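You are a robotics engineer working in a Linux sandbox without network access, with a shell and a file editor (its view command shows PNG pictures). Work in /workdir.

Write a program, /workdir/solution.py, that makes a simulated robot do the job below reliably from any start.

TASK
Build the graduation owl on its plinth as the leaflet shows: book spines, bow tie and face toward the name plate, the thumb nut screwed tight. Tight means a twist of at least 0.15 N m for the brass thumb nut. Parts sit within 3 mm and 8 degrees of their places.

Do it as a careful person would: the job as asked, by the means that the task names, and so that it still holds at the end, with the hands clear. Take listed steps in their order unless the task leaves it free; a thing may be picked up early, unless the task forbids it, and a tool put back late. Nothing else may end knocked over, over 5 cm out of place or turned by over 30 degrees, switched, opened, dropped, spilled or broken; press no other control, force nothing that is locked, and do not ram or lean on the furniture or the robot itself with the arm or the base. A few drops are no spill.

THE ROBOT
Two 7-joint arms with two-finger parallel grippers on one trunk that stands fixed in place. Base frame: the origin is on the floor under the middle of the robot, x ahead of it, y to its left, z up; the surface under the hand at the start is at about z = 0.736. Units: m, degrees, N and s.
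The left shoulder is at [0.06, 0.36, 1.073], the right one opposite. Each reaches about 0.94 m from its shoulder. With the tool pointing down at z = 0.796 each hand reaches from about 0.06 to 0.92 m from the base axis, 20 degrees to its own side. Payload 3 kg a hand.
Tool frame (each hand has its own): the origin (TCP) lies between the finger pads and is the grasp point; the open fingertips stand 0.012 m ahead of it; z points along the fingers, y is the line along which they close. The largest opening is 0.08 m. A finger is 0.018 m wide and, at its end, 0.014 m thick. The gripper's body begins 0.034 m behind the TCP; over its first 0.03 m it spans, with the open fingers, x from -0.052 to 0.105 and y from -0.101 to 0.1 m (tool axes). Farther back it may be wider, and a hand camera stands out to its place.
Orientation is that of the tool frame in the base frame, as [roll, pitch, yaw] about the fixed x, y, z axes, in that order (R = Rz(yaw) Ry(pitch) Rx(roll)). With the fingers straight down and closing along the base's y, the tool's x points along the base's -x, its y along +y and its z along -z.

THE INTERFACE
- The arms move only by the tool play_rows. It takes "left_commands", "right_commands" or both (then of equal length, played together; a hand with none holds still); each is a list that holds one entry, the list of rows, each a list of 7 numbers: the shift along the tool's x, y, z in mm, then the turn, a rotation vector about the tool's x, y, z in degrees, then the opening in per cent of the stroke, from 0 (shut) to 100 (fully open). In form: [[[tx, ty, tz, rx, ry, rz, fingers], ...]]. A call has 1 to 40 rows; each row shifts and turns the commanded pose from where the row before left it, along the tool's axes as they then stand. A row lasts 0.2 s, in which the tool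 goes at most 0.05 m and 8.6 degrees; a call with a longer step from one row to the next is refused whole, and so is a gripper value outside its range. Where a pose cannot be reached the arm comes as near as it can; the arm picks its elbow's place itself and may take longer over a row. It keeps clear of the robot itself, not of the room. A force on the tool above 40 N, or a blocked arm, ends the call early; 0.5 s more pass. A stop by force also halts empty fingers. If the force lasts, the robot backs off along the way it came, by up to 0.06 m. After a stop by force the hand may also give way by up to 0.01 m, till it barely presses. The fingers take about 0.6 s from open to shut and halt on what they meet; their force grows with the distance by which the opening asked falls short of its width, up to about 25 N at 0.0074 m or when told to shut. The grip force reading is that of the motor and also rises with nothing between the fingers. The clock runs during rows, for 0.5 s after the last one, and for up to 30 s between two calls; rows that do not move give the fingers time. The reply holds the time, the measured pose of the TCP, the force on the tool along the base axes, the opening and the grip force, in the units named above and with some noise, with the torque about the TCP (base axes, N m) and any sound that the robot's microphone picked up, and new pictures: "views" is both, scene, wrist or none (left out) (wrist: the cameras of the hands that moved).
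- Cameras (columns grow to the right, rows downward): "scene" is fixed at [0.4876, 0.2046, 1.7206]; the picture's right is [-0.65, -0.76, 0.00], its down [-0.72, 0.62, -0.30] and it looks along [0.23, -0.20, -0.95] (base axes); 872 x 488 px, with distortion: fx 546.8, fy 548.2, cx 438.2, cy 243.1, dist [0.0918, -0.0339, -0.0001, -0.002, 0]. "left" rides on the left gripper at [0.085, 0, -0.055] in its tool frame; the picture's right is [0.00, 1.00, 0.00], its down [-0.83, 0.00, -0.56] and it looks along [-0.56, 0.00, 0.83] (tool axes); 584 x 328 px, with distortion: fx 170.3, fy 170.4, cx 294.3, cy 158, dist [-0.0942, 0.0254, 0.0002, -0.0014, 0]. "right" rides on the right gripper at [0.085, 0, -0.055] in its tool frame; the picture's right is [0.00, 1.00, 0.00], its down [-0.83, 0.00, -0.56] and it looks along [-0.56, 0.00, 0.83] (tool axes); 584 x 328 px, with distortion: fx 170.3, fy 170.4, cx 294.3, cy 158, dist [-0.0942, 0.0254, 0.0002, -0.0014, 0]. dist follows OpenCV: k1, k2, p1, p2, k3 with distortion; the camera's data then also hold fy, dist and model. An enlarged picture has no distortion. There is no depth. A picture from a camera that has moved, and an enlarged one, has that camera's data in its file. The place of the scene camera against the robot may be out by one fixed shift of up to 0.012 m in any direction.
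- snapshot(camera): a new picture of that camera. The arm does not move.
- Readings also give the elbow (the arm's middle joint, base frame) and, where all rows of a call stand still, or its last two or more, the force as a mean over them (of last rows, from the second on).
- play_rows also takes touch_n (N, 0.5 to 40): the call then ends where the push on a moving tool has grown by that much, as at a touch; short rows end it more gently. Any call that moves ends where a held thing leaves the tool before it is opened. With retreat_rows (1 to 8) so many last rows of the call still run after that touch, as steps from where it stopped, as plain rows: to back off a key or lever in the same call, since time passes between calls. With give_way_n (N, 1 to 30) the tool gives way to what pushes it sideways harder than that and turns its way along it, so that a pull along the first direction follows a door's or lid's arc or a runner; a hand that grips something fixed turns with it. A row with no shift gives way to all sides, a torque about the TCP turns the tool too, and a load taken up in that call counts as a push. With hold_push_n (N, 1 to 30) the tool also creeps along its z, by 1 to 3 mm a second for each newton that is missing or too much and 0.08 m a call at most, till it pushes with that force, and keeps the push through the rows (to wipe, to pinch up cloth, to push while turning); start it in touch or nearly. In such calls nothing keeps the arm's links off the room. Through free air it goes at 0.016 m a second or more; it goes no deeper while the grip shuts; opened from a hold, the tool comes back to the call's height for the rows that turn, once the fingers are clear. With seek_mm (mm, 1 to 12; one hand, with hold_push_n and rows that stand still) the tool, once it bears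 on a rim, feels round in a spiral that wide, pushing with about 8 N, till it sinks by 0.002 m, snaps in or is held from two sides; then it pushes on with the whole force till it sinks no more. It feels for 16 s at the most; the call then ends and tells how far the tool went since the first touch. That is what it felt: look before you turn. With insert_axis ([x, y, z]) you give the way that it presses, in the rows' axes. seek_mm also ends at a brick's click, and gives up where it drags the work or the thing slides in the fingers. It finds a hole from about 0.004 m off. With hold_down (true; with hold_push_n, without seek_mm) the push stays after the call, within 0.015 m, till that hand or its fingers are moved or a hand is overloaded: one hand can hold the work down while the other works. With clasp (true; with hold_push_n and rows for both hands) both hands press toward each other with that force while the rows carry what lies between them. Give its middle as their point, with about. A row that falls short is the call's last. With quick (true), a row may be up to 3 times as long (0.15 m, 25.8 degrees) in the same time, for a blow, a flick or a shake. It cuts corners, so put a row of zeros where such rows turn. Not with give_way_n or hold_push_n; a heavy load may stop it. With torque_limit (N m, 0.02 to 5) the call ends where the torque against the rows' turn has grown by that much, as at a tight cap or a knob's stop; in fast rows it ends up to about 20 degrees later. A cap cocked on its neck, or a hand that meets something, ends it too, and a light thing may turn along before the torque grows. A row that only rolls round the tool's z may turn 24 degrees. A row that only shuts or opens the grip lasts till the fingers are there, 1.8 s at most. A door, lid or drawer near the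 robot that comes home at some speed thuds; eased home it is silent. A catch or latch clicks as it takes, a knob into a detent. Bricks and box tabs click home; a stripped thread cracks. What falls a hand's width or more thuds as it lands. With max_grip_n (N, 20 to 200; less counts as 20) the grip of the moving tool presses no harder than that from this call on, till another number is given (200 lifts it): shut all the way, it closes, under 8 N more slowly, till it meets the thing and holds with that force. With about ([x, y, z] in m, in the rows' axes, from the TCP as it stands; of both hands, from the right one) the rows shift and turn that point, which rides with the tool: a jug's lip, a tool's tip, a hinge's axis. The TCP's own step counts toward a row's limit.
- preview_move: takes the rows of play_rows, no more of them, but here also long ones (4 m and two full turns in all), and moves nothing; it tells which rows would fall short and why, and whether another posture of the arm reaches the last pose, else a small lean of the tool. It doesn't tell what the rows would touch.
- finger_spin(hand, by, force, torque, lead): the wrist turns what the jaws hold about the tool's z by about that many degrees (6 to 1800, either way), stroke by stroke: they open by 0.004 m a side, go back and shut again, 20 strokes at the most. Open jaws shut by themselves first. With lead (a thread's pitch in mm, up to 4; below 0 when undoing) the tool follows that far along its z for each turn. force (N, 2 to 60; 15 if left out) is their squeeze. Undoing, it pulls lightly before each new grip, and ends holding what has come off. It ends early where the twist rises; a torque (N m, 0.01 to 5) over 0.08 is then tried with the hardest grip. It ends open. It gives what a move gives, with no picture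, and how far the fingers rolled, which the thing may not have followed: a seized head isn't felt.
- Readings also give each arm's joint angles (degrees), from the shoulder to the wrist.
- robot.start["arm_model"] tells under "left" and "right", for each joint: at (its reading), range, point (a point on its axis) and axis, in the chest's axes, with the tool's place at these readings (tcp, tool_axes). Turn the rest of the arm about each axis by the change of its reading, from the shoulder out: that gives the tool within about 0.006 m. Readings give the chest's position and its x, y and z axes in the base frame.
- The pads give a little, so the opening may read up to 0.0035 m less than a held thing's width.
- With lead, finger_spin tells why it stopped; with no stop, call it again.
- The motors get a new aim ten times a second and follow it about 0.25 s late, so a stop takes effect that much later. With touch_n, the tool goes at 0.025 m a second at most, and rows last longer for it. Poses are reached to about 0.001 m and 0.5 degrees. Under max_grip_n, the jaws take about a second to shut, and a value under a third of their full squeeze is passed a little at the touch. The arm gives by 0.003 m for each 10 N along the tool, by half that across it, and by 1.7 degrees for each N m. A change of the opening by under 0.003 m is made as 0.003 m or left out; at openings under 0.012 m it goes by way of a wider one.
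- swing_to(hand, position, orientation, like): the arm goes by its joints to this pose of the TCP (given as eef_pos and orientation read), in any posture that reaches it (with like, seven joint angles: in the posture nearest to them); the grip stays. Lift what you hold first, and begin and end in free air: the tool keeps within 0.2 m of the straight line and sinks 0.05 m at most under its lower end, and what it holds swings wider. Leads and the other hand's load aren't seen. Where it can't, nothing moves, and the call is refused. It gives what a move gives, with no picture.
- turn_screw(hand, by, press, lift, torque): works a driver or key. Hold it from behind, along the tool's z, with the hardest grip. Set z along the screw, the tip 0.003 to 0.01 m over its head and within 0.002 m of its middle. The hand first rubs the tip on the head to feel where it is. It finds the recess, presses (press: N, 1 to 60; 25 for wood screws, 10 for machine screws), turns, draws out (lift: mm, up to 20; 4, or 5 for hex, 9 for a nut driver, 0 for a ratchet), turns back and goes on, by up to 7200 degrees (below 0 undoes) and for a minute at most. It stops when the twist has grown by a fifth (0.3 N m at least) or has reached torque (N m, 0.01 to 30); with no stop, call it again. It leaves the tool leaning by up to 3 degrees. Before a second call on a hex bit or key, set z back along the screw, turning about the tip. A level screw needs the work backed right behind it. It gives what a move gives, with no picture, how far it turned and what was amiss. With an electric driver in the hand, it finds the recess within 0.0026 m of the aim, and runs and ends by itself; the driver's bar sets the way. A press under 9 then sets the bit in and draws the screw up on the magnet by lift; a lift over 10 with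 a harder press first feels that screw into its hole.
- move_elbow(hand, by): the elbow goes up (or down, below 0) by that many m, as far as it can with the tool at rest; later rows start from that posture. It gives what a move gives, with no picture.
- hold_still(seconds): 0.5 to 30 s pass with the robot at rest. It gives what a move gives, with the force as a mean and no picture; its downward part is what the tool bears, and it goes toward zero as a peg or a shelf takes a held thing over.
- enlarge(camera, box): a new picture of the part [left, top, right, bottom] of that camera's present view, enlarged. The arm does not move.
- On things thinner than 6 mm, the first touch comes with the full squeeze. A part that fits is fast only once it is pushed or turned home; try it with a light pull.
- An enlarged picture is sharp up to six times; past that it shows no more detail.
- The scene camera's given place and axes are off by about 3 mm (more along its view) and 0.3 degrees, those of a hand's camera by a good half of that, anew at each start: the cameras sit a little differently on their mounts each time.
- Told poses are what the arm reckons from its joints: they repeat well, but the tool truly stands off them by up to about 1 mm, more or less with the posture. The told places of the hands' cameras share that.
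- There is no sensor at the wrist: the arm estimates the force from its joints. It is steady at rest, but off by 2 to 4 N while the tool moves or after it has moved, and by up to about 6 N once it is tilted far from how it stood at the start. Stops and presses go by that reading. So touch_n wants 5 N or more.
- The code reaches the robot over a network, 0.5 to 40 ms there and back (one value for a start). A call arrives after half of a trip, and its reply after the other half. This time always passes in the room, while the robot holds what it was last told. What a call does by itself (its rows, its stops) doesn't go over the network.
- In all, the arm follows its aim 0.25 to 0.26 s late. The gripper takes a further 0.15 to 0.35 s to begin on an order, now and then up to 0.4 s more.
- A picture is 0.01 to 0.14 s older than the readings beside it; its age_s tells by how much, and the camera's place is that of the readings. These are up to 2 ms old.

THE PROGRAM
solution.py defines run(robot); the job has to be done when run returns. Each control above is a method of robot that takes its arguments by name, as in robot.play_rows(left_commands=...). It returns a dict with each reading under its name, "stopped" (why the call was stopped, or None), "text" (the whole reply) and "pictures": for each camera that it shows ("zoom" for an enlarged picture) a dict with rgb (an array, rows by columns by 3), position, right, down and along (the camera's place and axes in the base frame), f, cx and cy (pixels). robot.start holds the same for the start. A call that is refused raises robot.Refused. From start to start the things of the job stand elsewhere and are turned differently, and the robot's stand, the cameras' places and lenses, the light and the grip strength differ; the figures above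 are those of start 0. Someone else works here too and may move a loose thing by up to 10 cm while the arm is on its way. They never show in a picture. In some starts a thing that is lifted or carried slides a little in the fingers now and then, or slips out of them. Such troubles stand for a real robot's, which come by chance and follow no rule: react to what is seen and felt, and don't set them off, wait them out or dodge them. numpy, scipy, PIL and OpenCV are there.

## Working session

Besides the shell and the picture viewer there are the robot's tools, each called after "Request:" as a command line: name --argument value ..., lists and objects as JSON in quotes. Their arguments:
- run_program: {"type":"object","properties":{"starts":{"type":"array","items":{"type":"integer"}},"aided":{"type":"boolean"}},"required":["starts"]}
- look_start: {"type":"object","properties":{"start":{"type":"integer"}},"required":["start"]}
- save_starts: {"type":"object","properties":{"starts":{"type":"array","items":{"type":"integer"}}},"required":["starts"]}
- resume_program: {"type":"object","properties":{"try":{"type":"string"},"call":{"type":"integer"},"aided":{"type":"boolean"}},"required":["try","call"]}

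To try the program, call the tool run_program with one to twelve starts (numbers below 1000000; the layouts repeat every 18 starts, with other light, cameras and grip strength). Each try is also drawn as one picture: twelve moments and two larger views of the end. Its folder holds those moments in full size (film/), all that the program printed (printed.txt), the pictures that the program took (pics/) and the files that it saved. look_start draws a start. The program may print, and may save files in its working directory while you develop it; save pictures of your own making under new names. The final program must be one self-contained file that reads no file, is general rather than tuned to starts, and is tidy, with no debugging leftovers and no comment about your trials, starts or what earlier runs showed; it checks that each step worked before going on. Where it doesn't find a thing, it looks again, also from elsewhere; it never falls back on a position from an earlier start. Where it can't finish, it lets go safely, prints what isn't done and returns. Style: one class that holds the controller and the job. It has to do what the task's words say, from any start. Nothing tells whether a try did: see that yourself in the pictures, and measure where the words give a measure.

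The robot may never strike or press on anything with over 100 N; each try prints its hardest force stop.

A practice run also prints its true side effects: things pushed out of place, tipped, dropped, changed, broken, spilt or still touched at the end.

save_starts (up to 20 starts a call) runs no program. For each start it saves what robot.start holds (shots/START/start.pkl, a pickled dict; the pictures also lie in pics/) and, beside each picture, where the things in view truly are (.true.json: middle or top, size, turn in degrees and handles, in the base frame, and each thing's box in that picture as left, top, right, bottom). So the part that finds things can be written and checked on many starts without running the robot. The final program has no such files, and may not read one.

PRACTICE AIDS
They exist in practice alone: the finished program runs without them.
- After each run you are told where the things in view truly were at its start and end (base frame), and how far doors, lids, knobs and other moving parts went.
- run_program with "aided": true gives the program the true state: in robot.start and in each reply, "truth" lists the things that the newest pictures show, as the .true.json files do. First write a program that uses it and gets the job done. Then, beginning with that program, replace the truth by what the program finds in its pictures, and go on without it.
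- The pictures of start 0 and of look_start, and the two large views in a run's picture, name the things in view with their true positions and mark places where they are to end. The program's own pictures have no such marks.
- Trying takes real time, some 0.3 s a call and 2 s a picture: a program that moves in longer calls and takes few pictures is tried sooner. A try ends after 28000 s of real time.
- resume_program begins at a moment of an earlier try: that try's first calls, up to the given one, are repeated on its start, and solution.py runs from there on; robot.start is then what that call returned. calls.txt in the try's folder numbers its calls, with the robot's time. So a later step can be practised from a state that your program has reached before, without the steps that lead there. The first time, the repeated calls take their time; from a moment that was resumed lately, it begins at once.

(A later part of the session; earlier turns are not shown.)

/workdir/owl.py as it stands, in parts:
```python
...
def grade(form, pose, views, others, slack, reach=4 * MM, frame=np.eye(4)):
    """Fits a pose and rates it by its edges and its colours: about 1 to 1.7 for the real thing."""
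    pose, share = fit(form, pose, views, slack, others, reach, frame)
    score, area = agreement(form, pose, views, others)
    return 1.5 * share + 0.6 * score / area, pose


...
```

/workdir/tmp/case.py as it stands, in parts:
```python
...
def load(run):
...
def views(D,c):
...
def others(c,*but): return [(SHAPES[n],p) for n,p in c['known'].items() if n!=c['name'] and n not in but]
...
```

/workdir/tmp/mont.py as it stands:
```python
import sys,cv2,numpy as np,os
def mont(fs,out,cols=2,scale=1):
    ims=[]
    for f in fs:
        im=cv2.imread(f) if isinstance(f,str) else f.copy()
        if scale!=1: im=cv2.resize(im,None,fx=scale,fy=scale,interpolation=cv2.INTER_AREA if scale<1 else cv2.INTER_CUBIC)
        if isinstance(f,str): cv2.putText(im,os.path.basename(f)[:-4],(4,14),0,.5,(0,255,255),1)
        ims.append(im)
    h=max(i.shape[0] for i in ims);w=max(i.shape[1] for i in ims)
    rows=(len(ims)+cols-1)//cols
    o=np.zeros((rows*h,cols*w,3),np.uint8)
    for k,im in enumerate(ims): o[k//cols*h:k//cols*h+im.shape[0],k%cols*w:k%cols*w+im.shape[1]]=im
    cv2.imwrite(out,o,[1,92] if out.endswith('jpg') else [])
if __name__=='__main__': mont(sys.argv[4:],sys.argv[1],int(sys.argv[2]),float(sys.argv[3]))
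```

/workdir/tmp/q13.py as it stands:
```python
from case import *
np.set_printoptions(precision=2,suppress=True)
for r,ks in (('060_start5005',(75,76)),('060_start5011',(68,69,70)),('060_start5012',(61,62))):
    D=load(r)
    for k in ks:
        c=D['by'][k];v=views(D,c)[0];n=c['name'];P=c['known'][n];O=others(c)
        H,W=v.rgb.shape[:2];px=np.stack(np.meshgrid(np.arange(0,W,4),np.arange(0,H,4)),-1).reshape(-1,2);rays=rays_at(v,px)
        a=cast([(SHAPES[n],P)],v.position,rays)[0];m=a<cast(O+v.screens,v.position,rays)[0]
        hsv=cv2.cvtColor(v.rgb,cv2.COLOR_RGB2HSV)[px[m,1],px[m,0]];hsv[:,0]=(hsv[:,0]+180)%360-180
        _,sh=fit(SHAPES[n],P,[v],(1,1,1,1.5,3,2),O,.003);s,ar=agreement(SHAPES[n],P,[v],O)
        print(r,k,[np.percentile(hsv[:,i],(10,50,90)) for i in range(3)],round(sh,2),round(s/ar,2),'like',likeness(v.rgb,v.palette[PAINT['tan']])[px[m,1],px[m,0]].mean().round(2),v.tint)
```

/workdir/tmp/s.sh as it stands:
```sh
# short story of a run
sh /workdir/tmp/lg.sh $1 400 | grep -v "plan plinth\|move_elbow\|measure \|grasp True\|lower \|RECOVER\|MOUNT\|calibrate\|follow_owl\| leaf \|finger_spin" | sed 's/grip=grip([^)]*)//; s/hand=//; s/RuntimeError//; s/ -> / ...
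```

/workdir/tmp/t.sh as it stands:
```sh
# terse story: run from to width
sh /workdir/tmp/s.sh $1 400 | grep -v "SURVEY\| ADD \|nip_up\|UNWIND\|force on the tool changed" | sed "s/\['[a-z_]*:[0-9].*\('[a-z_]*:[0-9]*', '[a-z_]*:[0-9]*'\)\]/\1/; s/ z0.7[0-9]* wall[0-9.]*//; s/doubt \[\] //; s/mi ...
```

Request:
run_program --starts '[5014,5015,5016,5017,5018,5019,5020,5021]' --aided true

```text
start 5014: the program ran to its end; ended at 1740 s after 970 calls; force stops 0; side effects: none; picture: runs/062_start5014/film.png
truly, at the start (base frame, m): owl plinth middle [0.585, 0.225, 0.847], turned 124.0 degrees; red wooden book middle [0.712, 0.18, 0.757], turned -90.0 degrees; green wooden book middle [0.611, 0.376, 0.757], turned 163.0 degrees; blue wooden book middle [0.796, 0.079, 0.757], turned -115.0 degrees; owl body middle [0.758, 0.359, 0.775], turned 98.0 degrees; owl wing middle [0.841, -0.025, 0.772], turned 39.0 degrees; owl wing middle [0.748, 0.266, 0.772], turned 31.0 degrees; bow tie collar middle [0.885, -0.155, 0.755], turned -72.0 degrees; owl head middle [0.803, 0.181, 0.769], turned 76.0 degrees; mortarboard middle [0.726, -0.125, 0.757], turned -115.0 degrees; gold tassel middle [0.686, -0.021, 0.785], turned -85.0 degrees; brass thumb nut middle [0.598, -0.104, 0.756], turned 78.0 degrees; crayon box middle [0.583, -0.245, 0.762], turned -92.0 degrees; wing stand middle [0.651, -0.023, 0.778], turned -85.0 degrees; raisin box middle [0.585, -0.34, 0.762], turned -89.0 degrees; sticker box middle [0.587, -0.435, 0.762], turned -86.0 degrees
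truly, at the end (base frame, m): owl plinth middle [0.6, 0.236, 0.847], turned 64.0 degrees; red wooden book middle [0.6, 0.236, 0.771], turned 63.0 degrees; green wooden book middle [0.6, 0.236, 0.786], turned 63.0 degrees; blue wooden book middle [0.6, 0.236, 0.802], turned 63.0 degrees; owl body middle [0.6, 0.236, 0.836], turned 62.0 degrees; owl wing middle [0.612, 0.258, 0.842], turned 62.0 degrees; owl wing middle [0.588, 0.214, 0.842], turned -118.0 degrees; bow tie collar middle [0.607, 0.233, 0.868], turned 68.0 degrees; owl head middle [0.603, 0.235, 0.894], turned 65.0 degrees; mortarboard middle [0.6, 0.236, 0.922], turned -115.0 degrees; gold tassel middle [0.617, 0.251, 0.92], turned 42.0 degrees; brass thumb nut middle [0.6, 0.236, 0.944], turned 148.0 degrees; raisin box middle [0.585, -0.34, 0.762], turned -89.0 degrees; sticker box middle [0.587, -0.435, 0.762], turned -86.0 degrees; crayon box middle [0.583, -0.245, 0.762], turned -92.0 degrees
Trouble: the green book has turned in the hand.
Trouble: the green book has turned in the hand.
Trouble: the right hand did not get there (stopped in row 2 (right hand): the force on the tool changed by as much as was asked; the commanded pose now lies on the row's line, as far along as the tool got).
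Trouble: the right hand did not get there (stopped in row 4 (right hand): the force on the tool changed by as much as was asked; the commanded pose now lies on the row's line, as far along as the tool got).
The owl is built and its nut is tight.

start 5015: the program ran to its end; ended at 1408 s after 756 calls; force stops 0; side effects: none; picture: runs/062_start5015/film.png
truly, at the start (base frame, m): owl plinth middle [0.643, -0.081, 0.829], turned 179.0 degrees; red wooden book middle [0.638, 0.092, 0.738], turned 120.0 degrees; green wooden book middle [0.622, 0.241, 0.738], turned -30.0 degrees; blue wooden book middle [0.901, 0.217, 0.738], turned -174.0 degrees; owl body middle [0.749, 0.214, 0.756], turned -100.0 degrees; owl wing middle [0.603, -0.245, 0.754], turned -171.0 degrees; owl wing middle [0.759, 0.031, 0.754], turned -106.0 degrees; bow tie collar middle [0.594, -0.341, 0.736], turned -97.0 degrees; owl head middle [0.805, -0.054, 0.75], turned -124.0 degrees; mortarboard middle [0.849, -0.302, 0.738], turned 167.0 degrees; gold tassel middle [0.704, -0.182, 0.766], turned -91.0 degrees; brass thumb nut middle [0.796, -0.189, 0.738], turned 130.0 degrees; wing stand middle [0.669, -0.18, 0.759], turned -91.0 degrees; crayon box middle [0.588, -0.408, 0.743], turned -95.0 degrees; raisin box middle [0.585, -0.503, 0.743], turned -92.0 degrees
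truly, at the end (base frame, m): owl plinth middle [0.664, 0.078, 0.829], turned -40.0 degrees; red wooden book middle [0.664, 0.078, 0.752], turned -40.0 degrees; green wooden book middle [0.664, 0.078, 0.768], turned -40.0 degrees; blue wooden book middle [0.664, 0.079, 0.784], turned -40.0 degrees; owl body middle [0.664, 0.079, 0.818], turned -40.0 degrees; owl wing middle [0.684, 0.063, 0.824], turned -40.0 degrees; owl wing middle [0.646, 0.095, 0.824], turned 139.0 degrees; bow tie collar middle [0.659, 0.073, 0.85], turned -40.0 degrees; owl head middle [0.662, 0.076, 0.876], turned -41.0 degrees; mortarboard middle [0.664, 0.079, 0.904], turned -131.0 degrees; gold tassel middle [0.674, 0.061, 0.902], turned -60.0 degrees; brass thumb nut middle [0.664, 0.078, 0.926], turned -80.0 degrees; crayon box middle [0.588, -0.408, 0.743], turned -95.0 degrees; raisin box middle [0.585, -0.503, 0.743], turned -92.0 degrees; sticker box middle [0.582, -0.598, 0.743], turned -89.0 degrees; wing stand middle [0.669, -0.18, 0.759], turned -91.0 degrees
Trouble: the right forearm has no room.
Trouble: the right forearm has no room.
Trouble: the green book is not where it was.
The owl is built and its nut is tight.

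start 5016: the program ran to its end; ended at 1286 s after 563 calls; force stops 0; side effects: none; picture: runs/062_start5016/film.png
truly, at the start (base frame, m): owl plinth middle [0.7, 0.295, 0.845], turned -151.0 degrees; red wooden book middle [0.802, 0.497, 0.755], turned 100.0 degrees; green wooden book middle [0.662, 0.513, 0.755], turned -171.0 degrees; blue wooden book middle [0.683, 0.412, 0.755], turned 141.0 degrees; owl body middle [0.578, 0.423, 0.773], turned 81.0 degrees; owl wing middle [0.607, 0.057, 0.77], turned -92.0 degrees; owl wing middle [0.762, 0.01, 0.77], turned -85.0 degrees; bow tie collar middle [0.9, 0.148, 0.753], turned -128.0 degrees; owl head middle [0.883, 0.238, 0.767], turned 5.0 degrees; mortarboard middle [0.689, 0.004, 0.755], turned -47.0 degrees; gold tassel middle [0.797, 0.172, 0.783], turned -81.0 degrees; brass thumb nut middle [0.67, 0.098, 0.754], turned -90.0 degrees; crayon box middle [0.66, -0.159, 0.76], turned -86.0 degrees
truly, at the end (base frame, m): owl plinth middle [0.621, 0.347, 0.845], turned -20.0 degrees; red wooden book middle [0.621, 0.348, 0.769], turned -20.0 degrees; green wooden book middle [0.621, 0.348, 0.785], turned -20.0 degrees; blue wooden book middle [0.621, 0.348, 0.801], turned -20.0 degrees; owl body middle [0.621, 0.348, 0.835], turned -21.0 degrees; owl wing middle [0.598, 0.356, 0.84], turned 159.0 degrees; owl wing middle [0.644, 0.339, 0.84], turned -21.0 degrees; bow tie collar middle [0.618, 0.341, 0.867], turned -23.0 degrees; owl head middle [0.62, 0.345, 0.893], turned -25.0 degrees; mortarboard middle [0.621, 0.347, 0.921], turned -115.0 degrees; gold tassel middle [0.636, 0.333, 0.918], turned -44.0 degrees; brass thumb nut middle [0.621, 0.347, 0.942], turned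 22.0 degrees; sticker box middle [0.682, -0.347, 0.76], turned -80.0 degrees; raisin box middle [0.671, -0.253, 0.76], turned -83.0 degrees; crayon box middle [0.66, -0.159, 0.76], turned -86.0 degrees
The owl is built and its nut is tight.

start 5017: the program ran to its end; ended at 1712 s after 865 calls; force stops 0; side effects: none; picture: runs/062_start5017/film.png
truly, at the start (base frame, m): owl plinth middle [0.751, 0.084, 0.839], turned -13.0 degrees; red wooden book middle [0.689, 0.24, 0.748], turned -160.0 degrees; green wooden book middle [0.901, 0.39, 0.748], turned 120.0 degrees; blue wooden book middle [0.622, 0.387, 0.748], turned 32.0 degrees; owl body middle [0.723, 0.338, 0.766], turned 166.0 degrees; owl wing middle [0.861, -0.146, 0.764], turned -51.0 degrees; owl wing middle [0.804, -0.069, 0.764], turned -129.0 degrees; bow tie collar middle [0.623, 0.105, 0.746], turned -75.0 degrees; owl head middle [0.816, 0.202, 0.76], turned 154.0 degrees; mortarboard middle [0.726, -0.147, 0.748], turned 30.0 degrees; gold tassel middle [0.753, -0.033, 0.776], turned -93.0 degrees; brass thumb nut middle [0.854, 0.067, 0.748], turned 101.0 degrees; crayon box middle [0.602, -0.254, 0.753], turned -94.0 degrees; raisin box middle [0.601, -0.349, 0.753], turned -91.0 degrees; sticker box middle [0.599, -0.444, 0.753], turned -88.0 degrees; wing stand middle [0.718, -0.03, 0.769], turned -93.0 degrees
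truly, at the end (base frame, m): owl plinth middle [0.649, 0.349, 0.839], turned 97.0 degrees; red wooden book middle [0.649, 0.35, 0.762], turned 96.0 degrees; green wooden book middle [0.649, 0.349, 0.778], turned 97.0 degrees; blue wooden book middle [0.649, 0.349, 0.794], turned 96.0 degrees; owl body middle [0.649, 0.349, 0.828], turned 95.0 degrees; owl wing middle [0.646, 0.374, 0.834], turned 95.0 degrees; owl wing middle [0.651, 0.325, 0.834], turned -85.0 degrees; bow tie collar middle [0.656, 0.35, 0.86], turned 92.0 degrees; owl head middle [0.652, 0.35, 0.886], turned 93.0 degrees; mortarboard middle [0.649, 0.349, 0.914], turned 93.0 degrees; gold tassel middle [0.655, 0.37, 0.912], turned 74.0 degrees; brass thumb nut middle [0.649, 0.349, 0.935], turned -21.0 degrees; raisin box middle [0.601, -0.349, 0.753], turned -91.0 degrees; sticker box middle [0.599, -0.444, 0.753], turned -88.0 degrees; crayon box middle [0.602, -0.254, 0.753], turned -94.0 degrees
Trouble: the red book is not where it was.
Trouble: the blue book has slipped out of the hand.
The owl is built and its nut is tight.

start 5018: the program ran to its end; ended at 1546 s after 751 calls; force stops 0; side effects: none; picture: runs/062_start5018/film.png
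truly, at the start (base frame, m): owl plinth middle [0.722, 0.257, 0.838], turned 31.0 degrees; red wooden book middle [0.588, 0.158, 0.747], turned 143.0 degrees; green wooden book middle [0.656, 0.395, 0.747], turned 99.0 degrees; blue wooden book middle [0.866, 0.067, 0.747], turned -123.0 degrees; owl body middle [0.878, 0.385, 0.765], turned 76.0 degrees; owl wing middle [0.805, -0.113, 0.763], turned -170.0 degrees; owl wing middle [0.613, 0.304, 0.763], turned -7.0 degrees; bow tie collar middle [0.601, 0.023, 0.745], turned -147.0 degrees; owl head middle [0.775, 0.407, 0.759], turned -38.0 degrees; mortarboard middle [0.635, -0.141, 0.747], turned -107.0 degrees; gold tassel middle [0.766, 0.053, 0.775], turned -79.0 degrees; brass thumb nut middle [0.681, 0.16, 0.747], turned -173.0 degrees; crayon box middle [0.603, -0.272, 0.752], turned -92.0 degrees; wing stand middle [0.731, 0.047, 0.768], turned -79.0 degrees; raisin box middle [0.604, -0.367, 0.752], turned -89.0 degrees; folded yellow t-shirt middle [0.875, -0.36, 0.774], turned -88.0 degrees
truly, at the end (base frame, m): owl plinth middle [0.787, 0.198, 0.838], turned 2.0 degrees; red wooden book middle [0.787, 0.198, 0.761], turned 2.0 degrees; green wooden book middle [0.787, 0.198, 0.777], turned 3.0 degrees; blue wooden book middle [0.787, 0.198, 0.793], turned 2.0 degrees; owl body middle [0.787, 0.198, 0.827], turned 2.0 degrees; owl wing middle [0.812, 0.199, 0.833], turned 2.0 degrees; owl wing middle [0.762, 0.197, 0.833], turned -178.0 degrees; bow tie collar middle [0.787, 0.19, 0.859], turned 2.0 degrees; owl head middle [0.787, 0.195, 0.885], turned 1.0 degrees; mortarboard middle [0.787, 0.198, 0.913], turned -90.0 degrees; gold tassel middle [0.807, 0.192, 0.911], turned -16.0 degrees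; brass thumb nut middle [0.787, 0.198, 0.935], turned -142.0 degrees; raisin box middle [0.604, -0.367, 0.752], turned -89.0 degrees; sticker box middle [0.606, -0.462, 0.752], turned -86.0 degrees; crayon box middle [0.603, -0.272, 0.752], turned -92.0 degrees
Trouble: the fingers did not close on the body as they should.
Trouble: it found no way there; nothing moved.
The owl is built and its nut is tight.

start 5019: the program ran to its end; ended at 1548 s after 830 calls; force stops 0; side effects: none; picture: runs/062_start5019/film.png
truly, at the start (base frame, m): owl plinth middle [0.753, 0.027, 0.829], turned -147.0 degrees; red wooden book middle [0.645, 0.177, 0.739], turned -172.0 degrees; green wooden book middle [0.639, 0.282, 0.739], turned -122.0 degrees; blue wooden book middle [0.818, 0.184, 0.739], turned 12.0 degrees; owl body middle [0.752, 0.274, 0.757], turned 25.0 degrees; owl wing middle [0.601, -0.109, 0.754], turned -25.0 degrees; owl wing middle [0.625, -0.23, 0.754], turned -178.0 degrees; bow tie collar middle [0.616, 0.074, 0.737], turned -124.0 degrees; owl head middle [0.93, 0.254, 0.751], turned -130.0 degrees; mortarboard middle [0.838, -0.24, 0.739], turned -97.0 degrees; gold tassel middle [0.778, -0.122, 0.767], turned -91.0 degrees; brass thumb nut middle [0.873, -0.118, 0.739], turned 107.0 degrees; crayon box middle [0.636, -0.365, 0.744], turned -89.0 degrees; raisin box middle [0.642, -0.46, 0.744], turned -86.0 degrees; wing stand middle [0.743, -0.121, 0.76], turned -91.0 degrees; sticker box middle [0.649, -0.554, 0.744], turned -83.0 degrees
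truly, at the end (base frame, m): owl plinth middle [0.768, 0.017, 0.829], turned -179.0 degrees; red wooden book middle [0.769, 0.017, 0.753], turned -179.0 degrees; green wooden book middle [0.768, 0.017, 0.769], turned -179.0 degrees; blue wooden book middle [0.768, 0.018, 0.785], turned -179.0 degrees; owl body middle [0.768, 0.017, 0.819], turned -179.0 degrees; owl wing middle [0.793, 0.018, 0.824], turned 1.0 degrees; owl wing middle [0.744, 0.016, 0.824], turned -179.0 degrees; bow tie collar middle [0.768, 0.025, 0.851], turned -180.0 degrees; owl head middle [0.768, 0.02, 0.877], turned 180.0 degrees; mortarboard middle [0.768, 0.017, 0.905], turned 180.0 degrees; gold tassel middle [0.749, 0.023, 0.903], turned 163.0 degrees; brass thumb nut middle [0.768, 0.017, 0.926], turned 66.0 degrees; crayon box middle [0.636, -0.365, 0.744], turned -89.0 degrees; raisin box middle [0.642, -0.46, 0.744], turned -86.0 degrees; sticker box middle [0.649, -0.554, 0.744], turned -83.0 degrees
Trouble: the blue book has slipped out of the hand.
Trouble: the blue book is not where it was.
Trouble: the blue book has slipped out of the hand.
Trouble: the blue book has slipped out of the hand.
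The owl is built and its nut is tight.

start 5020: the program ran to its end; ended at 796 s after 661 calls; force stops 0; side effects: none; picture: runs/062_start5020/film.png
truly, at the start (base frame, m): owl plinth middle [0.841, 0.015, 0.84], turned 178.0 degrees; red wooden book middle [0.752, 0.159, 0.75], turned -149.0 degrees; green wooden book middle [0.724, 0.286, 0.75], turned -164.0 degrees; blue wooden book middle [0.876, 0.181, 0.75], turned -79.0 degrees; owl body middle [0.962, 0.292, 0.768], turned -100.0 degrees; owl wing middle [0.945, -0.008, 0.765], turned 3.0 degrees; owl wing middle [0.727, -0.237, 0.765], turned 70.0 degrees; bow tie collar middle [0.658, -0.265, 0.748], turned -171.0 degrees; owl head middle [0.889, -0.14, 0.762], turned 163.0 degrees; mortarboard middle [0.899, -0.26, 0.75], turned -19.0 degrees; gold tassel middle [0.785, -0.13, 0.778], turned -127.0 degrees; brass thumb nut middle [0.719, 0.004, 0.75], turned 41.0 degrees; crayon box middle [0.628, -0.354, 0.755], turned -99.0 degrees; raisin box middle [0.618, -0.448, 0.755], turned -96.0 degrees; wing stand middle [0.758, -0.108, 0.771], turned -127.0 degrees; sticker box middle [0.608, -0.543, 0.755], turned -93.0 degrees
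truly, at the end (base frame, m): owl plinth middle [0.694, 0.261, 0.84], turned -135.0 degrees; red wooden book middle [0.694, 0.261, 0.764], turned -135.0 degrees; green wooden book middle [0.694, 0.262, 0.78], turned -135.0 degrees; blue wooden book middle [0.694, 0.261, 0.796], turned -135.0 degrees; owl body middle [0.962, 0.292, 0.768], turned -100.0 degrees; owl wing middle [0.945, -0.008, 0.765], turned 3.0 degrees; owl wing middle [0.727, -0.237, 0.765], turned 70.0 degrees; bow tie collar middle [0.658, -0.265, 0.748], turned -171.0 degrees; owl head middle [0.889, -0.14, 0.762], turned 163.0 degrees; mortarboard middle [0.899, -0.26, 0.75], turned -19.0 degrees; gold tassel middle [0.785, -0.13, 0.778], turned -127.0 degrees; brass thumb nut middle [0.719, 0.004, 0.75], turned 41.0 degrees; raisin box middle [0.618, -0.448, 0.755], turned -96.0 degrees; crayon box middle [0.628, -0.354, 0.755], turned -99.0 degrees; sticker box middle [0.608, -0.543, 0.755], turned -93.0 degrees
Trouble: no grip is free on the body.
Trouble: no grip is free on the body.
Trouble: no grip is free on the body.
Trouble: no grip is free on the body.
Trouble: no grip is free on the body.
Trouble: no grip is free on the body.
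Trouble: no grip is free on the body.
Trouble: no grip is free on the body.
Trouble: no grip is free on the body.
Trouble: no grip is free on the body.
Trouble: no grip is free on the body.
Trouble: no grip is free on the body.
Not done: body, wing, second wing, collar, head, mortarboard, tassel, nut.

start 5021: the program ran to its end; ended at 1529 s after 751 calls; force stops 0; side effects: none; picture: runs/062_start5021/film.png
truly, at the start (base frame, m): owl plinth middle [0.757, 0.045, 0.836], turned 3.0 degrees; red wooden book middle [0.656, 0.177, 0.746], turned 115.0 degrees; green wooden book middle [0.584, 0.395, 0.746], turned 129.0 degrees; blue wooden book middle [0.659, 0.29, 0.746], turned -178.0 degrees; owl body middle [0.752, 0.36, 0.764], turned -58.0 degrees; owl wing middle [0.664, 0.027, 0.744], turned 133.0 degrees; owl wing middle [0.839, -0.031, 0.761], turned 112.0 degrees; bow tie collar middle [0.799, -0.188, 0.744], turned -132.0 degrees; owl head middle [0.79, 0.159, 0.758], turned -97.0 degrees; mortarboard middle [0.616, 0.077, 0.746], turned 167.0 degrees; gold tassel middle [0.694, -0.069, 0.774], turned -92.0 degrees; brass thumb nut middle [0.769, -0.077, 0.745], turned 99.0 degrees; crayon box middle [0.574, -0.288, 0.751], turned -92.0 degrees; wing stand middle [0.659, -0.067, 0.767], turned -92.0 degrees; raisin box middle [0.576, -0.383, 0.751], turned -89.0 degrees; folded yellow t-shirt middle [0.846, -0.376, 0.772], turned -88.0 degrees
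truly, at the end (base frame, m): owl plinth middle [0.675, 0.264, 0.836], turned 48.0 degrees; red wooden book middle [0.675, 0.264, 0.76], turned 48.0 degrees; green wooden book middle [0.675, 0.265, 0.776], turned 48.0 degrees; blue wooden book middle [0.675, 0.264, 0.791], turned 48.0 degrees; owl body middle [0.675, 0.264, 0.825], turned 47.0 degrees; owl wing middle [0.658, 0.246, 0.831], turned -133.0 degrees; owl wing middle [0.692, 0.282, 0.831], turned 47.0 degrees; bow tie collar middle [0.681, 0.259, 0.857], turned 48.0 degrees; owl head middle [0.678, 0.262, 0.883], turned 47.0 degrees; mortarboard middle [0.675, 0.264, 0.911], turned -134.0 degrees; gold tassel middle [0.694, 0.273, 0.909], turned 29.0 degrees; brass thumb nut middle [0.675, 0.264, 0.933], turned -36.0 degrees; raisin box middle [0.576, -0.383, 0.751], turned -89.0 degrees; crayon box middle [0.574, -0.288, 0.751], turned -92.0 degrees; sticker box middle [0.577, -0.478, 0.751], turned -86.0 degrees
Trouble: the green book has turned in the hand.
Trouble: it found no way there; nothing moved.
The owl is built and its nut is tight.
```

```bash
cd /workdir; for s in 5014 5021; do echo == $s; sh tmp/t.sh 062_start$s 0 9999 175 | grep -v "plan \|PUT_DOWN\|follow_owl\|finger_spin" | grep -B3 -A3 "RAISED" | head -40; done
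```

```text
== 5014
79 follow FAILED left (568.1,250.9,780.5 y-56.9 t129.8) aim (568.3,250.7,779.9 y-56.9 t129.9)  [-0.1, 1.6, 5.8]
100 grasp False #15 q1.50 moved [0. -0.2 -1.3 -0.5 -1.3 -0.4] (585.2,141.4,976.9 y124.5 t1.7) err[0.1 0.6 -0.1 y0 T2] op53.4
102 grasp FAIL #16 q0.28 moved [0. 0. 0. 0. 0. -0.] (585.1,226.3,955.2 y123.7 t0.4) err[0.1 0.2 0.2 y1 T0] op53.4
102 RAISED ('the green book has turned in the hand') 'hover:1810', 'check_grasp:1617'
103 SET_ASIDE
149 identify 3s doubt ['green book'] #17 q1.10
154 examine green book #18 q1.62 (663.1,105.6,748.3 y59.8 t0.0) err[0.1 0.6 -0.7 y-0 T0]
175 grasp FAIL #23 q0.27 moved [0. 0. 0. 0. -0. -0.] (585.4,140.6,975.3 y123.9 t0.3) err[0.5 0.6 -0.7 y-0 T1] op53.4
175 RAISED ('the green book has turned in the hand') 'sight:1640', 'check_grasp:1617'
175 SET_ASIDE
221 identify 2s doubt ['green book'] #24 q1.17
226 examine green book #25 q1.65 (660.1,105.3,748.3 y60.0 t0.0) err[0.1 0.3 -0.7 y0 T0]
== 5021
55 SHIFT_TO plinth ..
74 BRING_IN_REACH done [51, 45, 33, 32, 37, 34, 33, 31, 23, 15, 33]
114 grasp FAIL #17 q-0.03 moved [0. 0. 0. 0. 0. -0.] (583.8,394.4,756.7 y129.4 t0.0) err[-0.2 -0.6 -0.3 y0 T0] op53.6
114 RAISED ('the green book has turned in the hand') 'pick:1798', 'check_grasp:1617'
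115 SET_ASIDE
160 identify 2s doubt ['green book'] #18 q1.05
165 examine green book #19 q1.43 (663.9,179.1,737.4 y30.1 t0.0) err[-0.1 0.1 -0.6 y0 T0]
207 RAISED Refused('it found no way there; nothing moved') ['unwind:1322']
207 SET_ASIDE
254 identify 2s doubt ['blue book'] #31 q1.02
259 examine blue book #32 q1.45 (659.6,189.9,737.8 y60.1 t0.0) err[-0.4 -0.1 -0.2 y0 T0]
```

```bash
cd /workdir; python3 tmp/mont.py tmp/m.jpg 2 1 runs/062_start5014/ov/015.jpg runs/062_start5014/ov/016.jpg runs/062_start5014/ov/023.jpg runs/062_start5021/ov/017.jpg; cd tmp; sed -i "s/^for r,ks in .*/for r,ks in eval(sys.argv[1]):/; s/PAINT\['tan'\]/SHAPES[n].solids[0].paint/; 1a import sys" q13.py; OMP_NUM_THREADS=1 python3 q13.py "(('062_start5014',(15,16,23)),('062_start5021',(17,)))"
```

```text
062_start5014 15 [array([ 31.95,  39.17, 135.66]), array([0.23, 0.26, 0.49]), array([0.12, 0.3 , 0.35])] 0.66 0.89 like 0.33 [ 0.02 -0.08]
062_start5014 16 [array([ 28.78,  33.5 , 127.65]), array([0.35, 0.43, 0.55]), array([0.07, 0.21, 0.24])] 0.46 -0.58 like 0.26 [ 0.03 -0.08]
062_start5014 23 [array([ 28.37,  33.47, 127.73]), array([0.32, 0.45, 0.53]), array([0.08, 0.21, 0.28])] 0.4 -0.45 like 0.27 [ 0.02 -0.08]
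062_start5021 17 [array([ -0.54,  26.9 , 122.79]), array([0.22, 0.53, 0.74]), array([0.03, 0.08, 0.2 ])] 0.53 -0.81 like 0.12 [ 0.01 -0.01]
```

View /workdir/tmp/m.jpg

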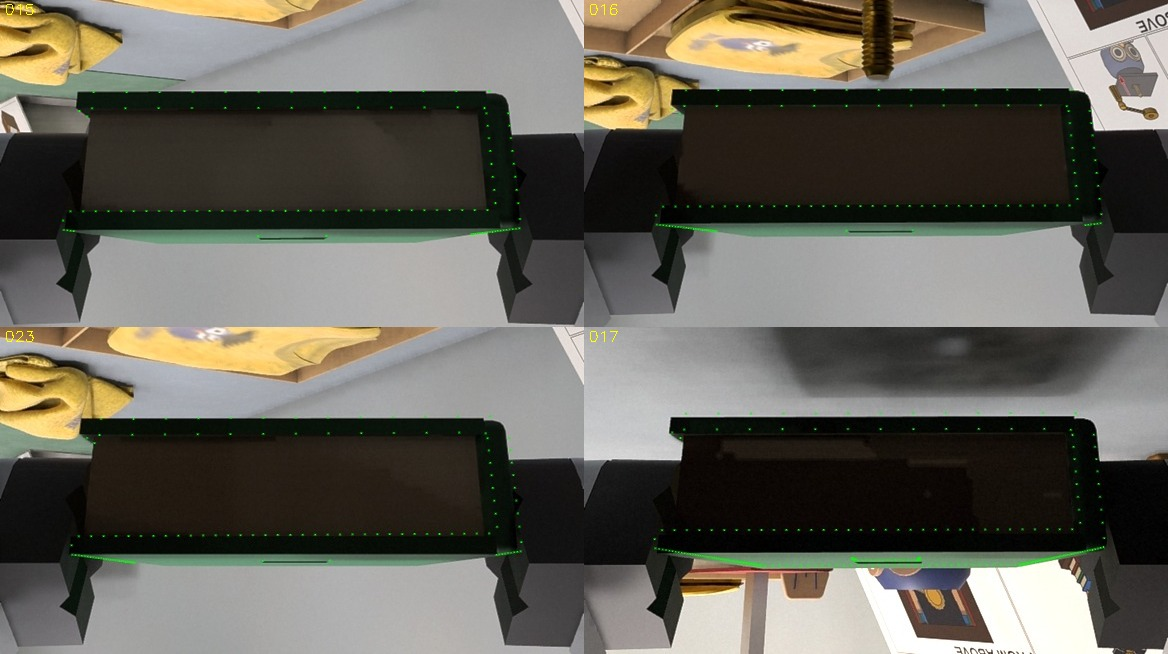

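```bash
cd /workdir/tmp; cat > q15.py <<'E'
from case import *
np.set_printoptions(precision=2,suppress=True)
R=[];G=GLARE.copy();k=PAINT['pages']
for r in sorted(glob.glob('/workdir/runs/062*')+glob.glob('/workdir/runs/061*')+glob.glob('/workdir/runs/060*')):
    r=r.split('/')[-1];D=load(r)
    for c in D['cases']:
        if 'book' in c['name'] and c['kind'] in('grasp',):
            V=views(D,c);n=c['name'];P=c['known'][n];O=others(c);q=[];ps=[]
            for lim in (G[k],(32,26,.06,.6,0,14),(35,20,.06,.45,0,14)):
                GLARE[k]=lim
                for v in V: v.maps={}
                a,p=grade(SHAPES[n],P,V,O,(1,1,1,2,2,2),.003);q.append(a);ps.append(p)
            R.append(q+[gap(ps[0],ps[1])[0]*1e3,gap(ps[0],ps[2])[0]*1e3])
            if min(q)<.9: print(r[-4:],c['k'],n,np.array(R[-1]))
R=np.array(R);print(len(R),R.mean(0),np.percentile(R,(5,95,100),axis=0))
E
export OMP_NUM_THREADS=1; timeout 570 python3 q15.py; cd ..; grep -h "grasp\|measure" runs/06[012]*/log.txt -H | grep " q0\.[0-8]" | sed 's/runs.06._start//; s/log.txt://; s/moved.*err/err/' | cut -c1-120 | head -50
```

```text
5014 16 green book [0.35 1.35 1.35 0.13 0.13]
5014 23 green book [0.3  1.31 1.31 0.09 0.09]
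5014 30 green book [0.61 1.45 1.45 0.01 0.01]
5014 31 green book [0.6  1.48 1.48 0.03 0.03]
5014 32 green book [0.82 1.54 1.54 0.   0.  ]
5018 9 red book [0.63 1.55 1.55 0.03 0.03]
5018 17 green book [0.81 1.26 1.25 0.   0.  ]
5018 33 blue book [0.7  1.57 1.57 0.04 0.04]
5021 17 green book [0.34 1.16 1.03 0.01 0.01]
280 [1.64 1.7  1.7  0.02 0.01] [[1.09 1.45 1.43 0.   0.  ]
 [1.93 1.93 1.93 0.06 0.04]
 [1.96 1.96 1.96 1.72 1.71]]
5004/ 251  420   grasp True #57 q0.13 err[0.3 -1.2 -1.2 y-0 T1] op34.5
5005/ 196  278  measure blue book #30 q0.60 (731.7,128.6,734.8 y100.7 t0.1) err[92.7 -24.4 -1.2 y-2 T0]
5005/ 401  649   grasp FAIL #76 q0.19 err[0.9 -0.3 1.9 y0 T5] op34.1
5006/ 114  152  measure blue book #20 q0.73 (639.4,146.4,737.4 y166.5 t0.1) err[-68.6 3.4 -0.6 y-2 T0]
5007/ 178  266  measure body #36 q0.47 (814.3,242.2,745.2 y137.5 t0.1) err[28.3 62.3 0.2 y-2 T0]
5008/ 245  363  grasp True #56 q0.89 err[-0.0 0.6 0.6 y-0 T6] op34.8
5011/ 338  498   grasp FAIL #70 q0.32 err[0.4 0.1 0.2 y0 T0] op34.4
5012/ 304  482   grasp FAIL #62 q0.36 err[0.1 0.9 0.5 y-1 T0] op33.8
5013/ 153  240  measure blue book #28 q0.71 (582.6,283.7,731.2 y-81.9 t0.1) err[-89.4 18.7 0.2 y-5 T0]
5013/ 328  484  grasp False #67 q0.87 err[-0.1 1.1 1.7 y0 T5] op34.8
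5014/ 102  155   grasp FAIL #16 q0.28 err[0.1 0.2 0.2 y1 T0] op53.4
5014/ 175  241   grasp FAIL #23 q0.27 err[0.5 0.6 -0.7 y-0 T1] op53.4
5014/ 247  324   grasp True #30 q0.61 err[0.3 -0.0 0.4 y0 T0] op53.4
5014/ 249  328   grasp True #31 q0.61 err[-0.1 0.5 -0.1 y0 T0] op53.4
5014/ 252  332   grasp True #32 q0.81 err[0.1 0.5 -0.0 y-1 T0] op53.4
5014/ 396  580   grasp True #72 q0.70 err[0.4 -0.5 0.2 y0 T0] op34.5
5014/ 644  901   grasp True #118 q0.75 err[0.3 1.1 0.4 y0 T0] op54.5
5014/ 646  904   grasp True #119 q0.73 err[0.4 1.6 0.1 y0 T0] op54.5
5014/ 649  908   grasp True #120 q0.72 err[0.5 0.9 0.1 y0 T0] op54.5
5015/ 211  262  measure green book #19 q0.63 (642.7,156.2,730.0 y-90.0 t0.1) err[-2.3 95.2 0.0 y-1 T0]
5015/ 414  578  grasp True #63 q0.78 err[0.5 0.2 -0.4 y-0 T5] op34.8
5015/ 553  816   grasp True #101 q0.76 err[0.9 -1.2 -0.0 y0 T0] op55.4
5015/ 555  819   grasp True #102 q0.78 err[0.4 -1.5 -0.1 y1 T0] op55.4
5015/ 565  829   grasp True #104 q0.85 err[0.4 -1.2 0.1 y-1 T2] op55.4
5015/ 567  832   grasp True #105 q0.77 err[0.9 -0.8 -0.1 y-0 T0] op55.4
5015/ 570  836   grasp True #106 q0.89 err[0.9 -1.0 -0.0 y0 T0] op55.4
5016/ 266  414     grasp True #62 q0.87 err[0.7 0.8 -0.5 y-0 T0] op54.4
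5017/  60   81  measure red book #4 q0.69 (689.7,239.7,740.1 y-160.1 t0.1) err[55.7 0.7 0.1 y-2 T0]
5017/ 552  852   grasp True #120 q0.88 err[-0.0 0.7 0.7 y0 T0] op54.7
5018/  82  120  grasp True #9 q0.60 err[-0.8 0.6 -0.6 y-2 T0] op55.5
5018/ 109  162  grasp True #17 q0.81 err[-0.2 1.2 -0.6 y0 T0] op53.5
5018/ 172  262  grasp True #33 q0.70 err[0.4 0.5 -0.9 y0 T0] op51.5
5019/ 194  247  measure blue book #29 q0.68 (689.4,149.9,730.6 y103.9 t0.1) err[-64.6 10.9 -0.4 y-1 T0]
5021/ 469  699  grasp True #92 q0.81 err[-1.1 -0.3 0.3 y-0 T0] op54.7
5021/ 748 1521   measure nut #124 q0.89 (676.8,264.3,926.1 y47.9 t0.6) err[1.9 0.4 0.5 y-6 T0]
```

```bash
cd /workdir; python3 tmp/mont.py tmp/m.jpg 3 .75 runs/062_start5014/ov/119.jpg runs/062_start5015/ov/101.jpg runs/062_start5016/ov/062.jpg runs/062_start5021/ov/092.jpg runs/062_start5014/ov/072.jpg runs/062_start5015/ov/063.jpg; cd tmp; OMP_NUM_THREADS=1 python3 q13.py "(('062_start5014',(119,72)),('062_start5015',(101,63)),('062_start5016',(62,)),('062_start5021',(92,)))"
```

```text
062_start5014 119 [array([-130.66, -114.97,   33.14]), array([0.05, 0.26, 0.48]), array([0.18, 0.48, 0.99])] 0.36 0.31 like 0.41 [ 0.03 -0.05]
062_start5014 72 [array([20.39, 26.92, 31.03]), array([0.27, 0.49, 0.54]), array([0.32, 0.39, 0.54])] 0.25 0.66 like 0.88 [-0.03 -0.  ]
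062_start5015 101 [array([-148.8 ,  -63.73,   88.55]), array([0.01, 0.03, 0.05]), array([0.72, 0.98, 1.09])] 0.53 -0.06 like 1.0 [0.02 0.05]
062_start5015 63 [array([28.26, 37.39, 37.96]), array([0.22, 0.24, 0.38]), array([2.01, 2.57, 2.63])] 0.52 0.02 like 0.53 [0.   0.05]
062_start5016 62 [array([-134.86, -124.51, -101.86]), array([0.08, 0.28, 0.37]), array([0.23, 0.35, 0.53])] 0.32 0.66 like 0.8 [-0.01 -0.  ]
062_start5021 92 [array([-126.75, -110.05,   26.96]), array([0.13, 0.28, 0.44]), array([0.36, 0.63, 1.35])] 0.36 0.46 like 0.5 [ 0.02 -0.02]
```

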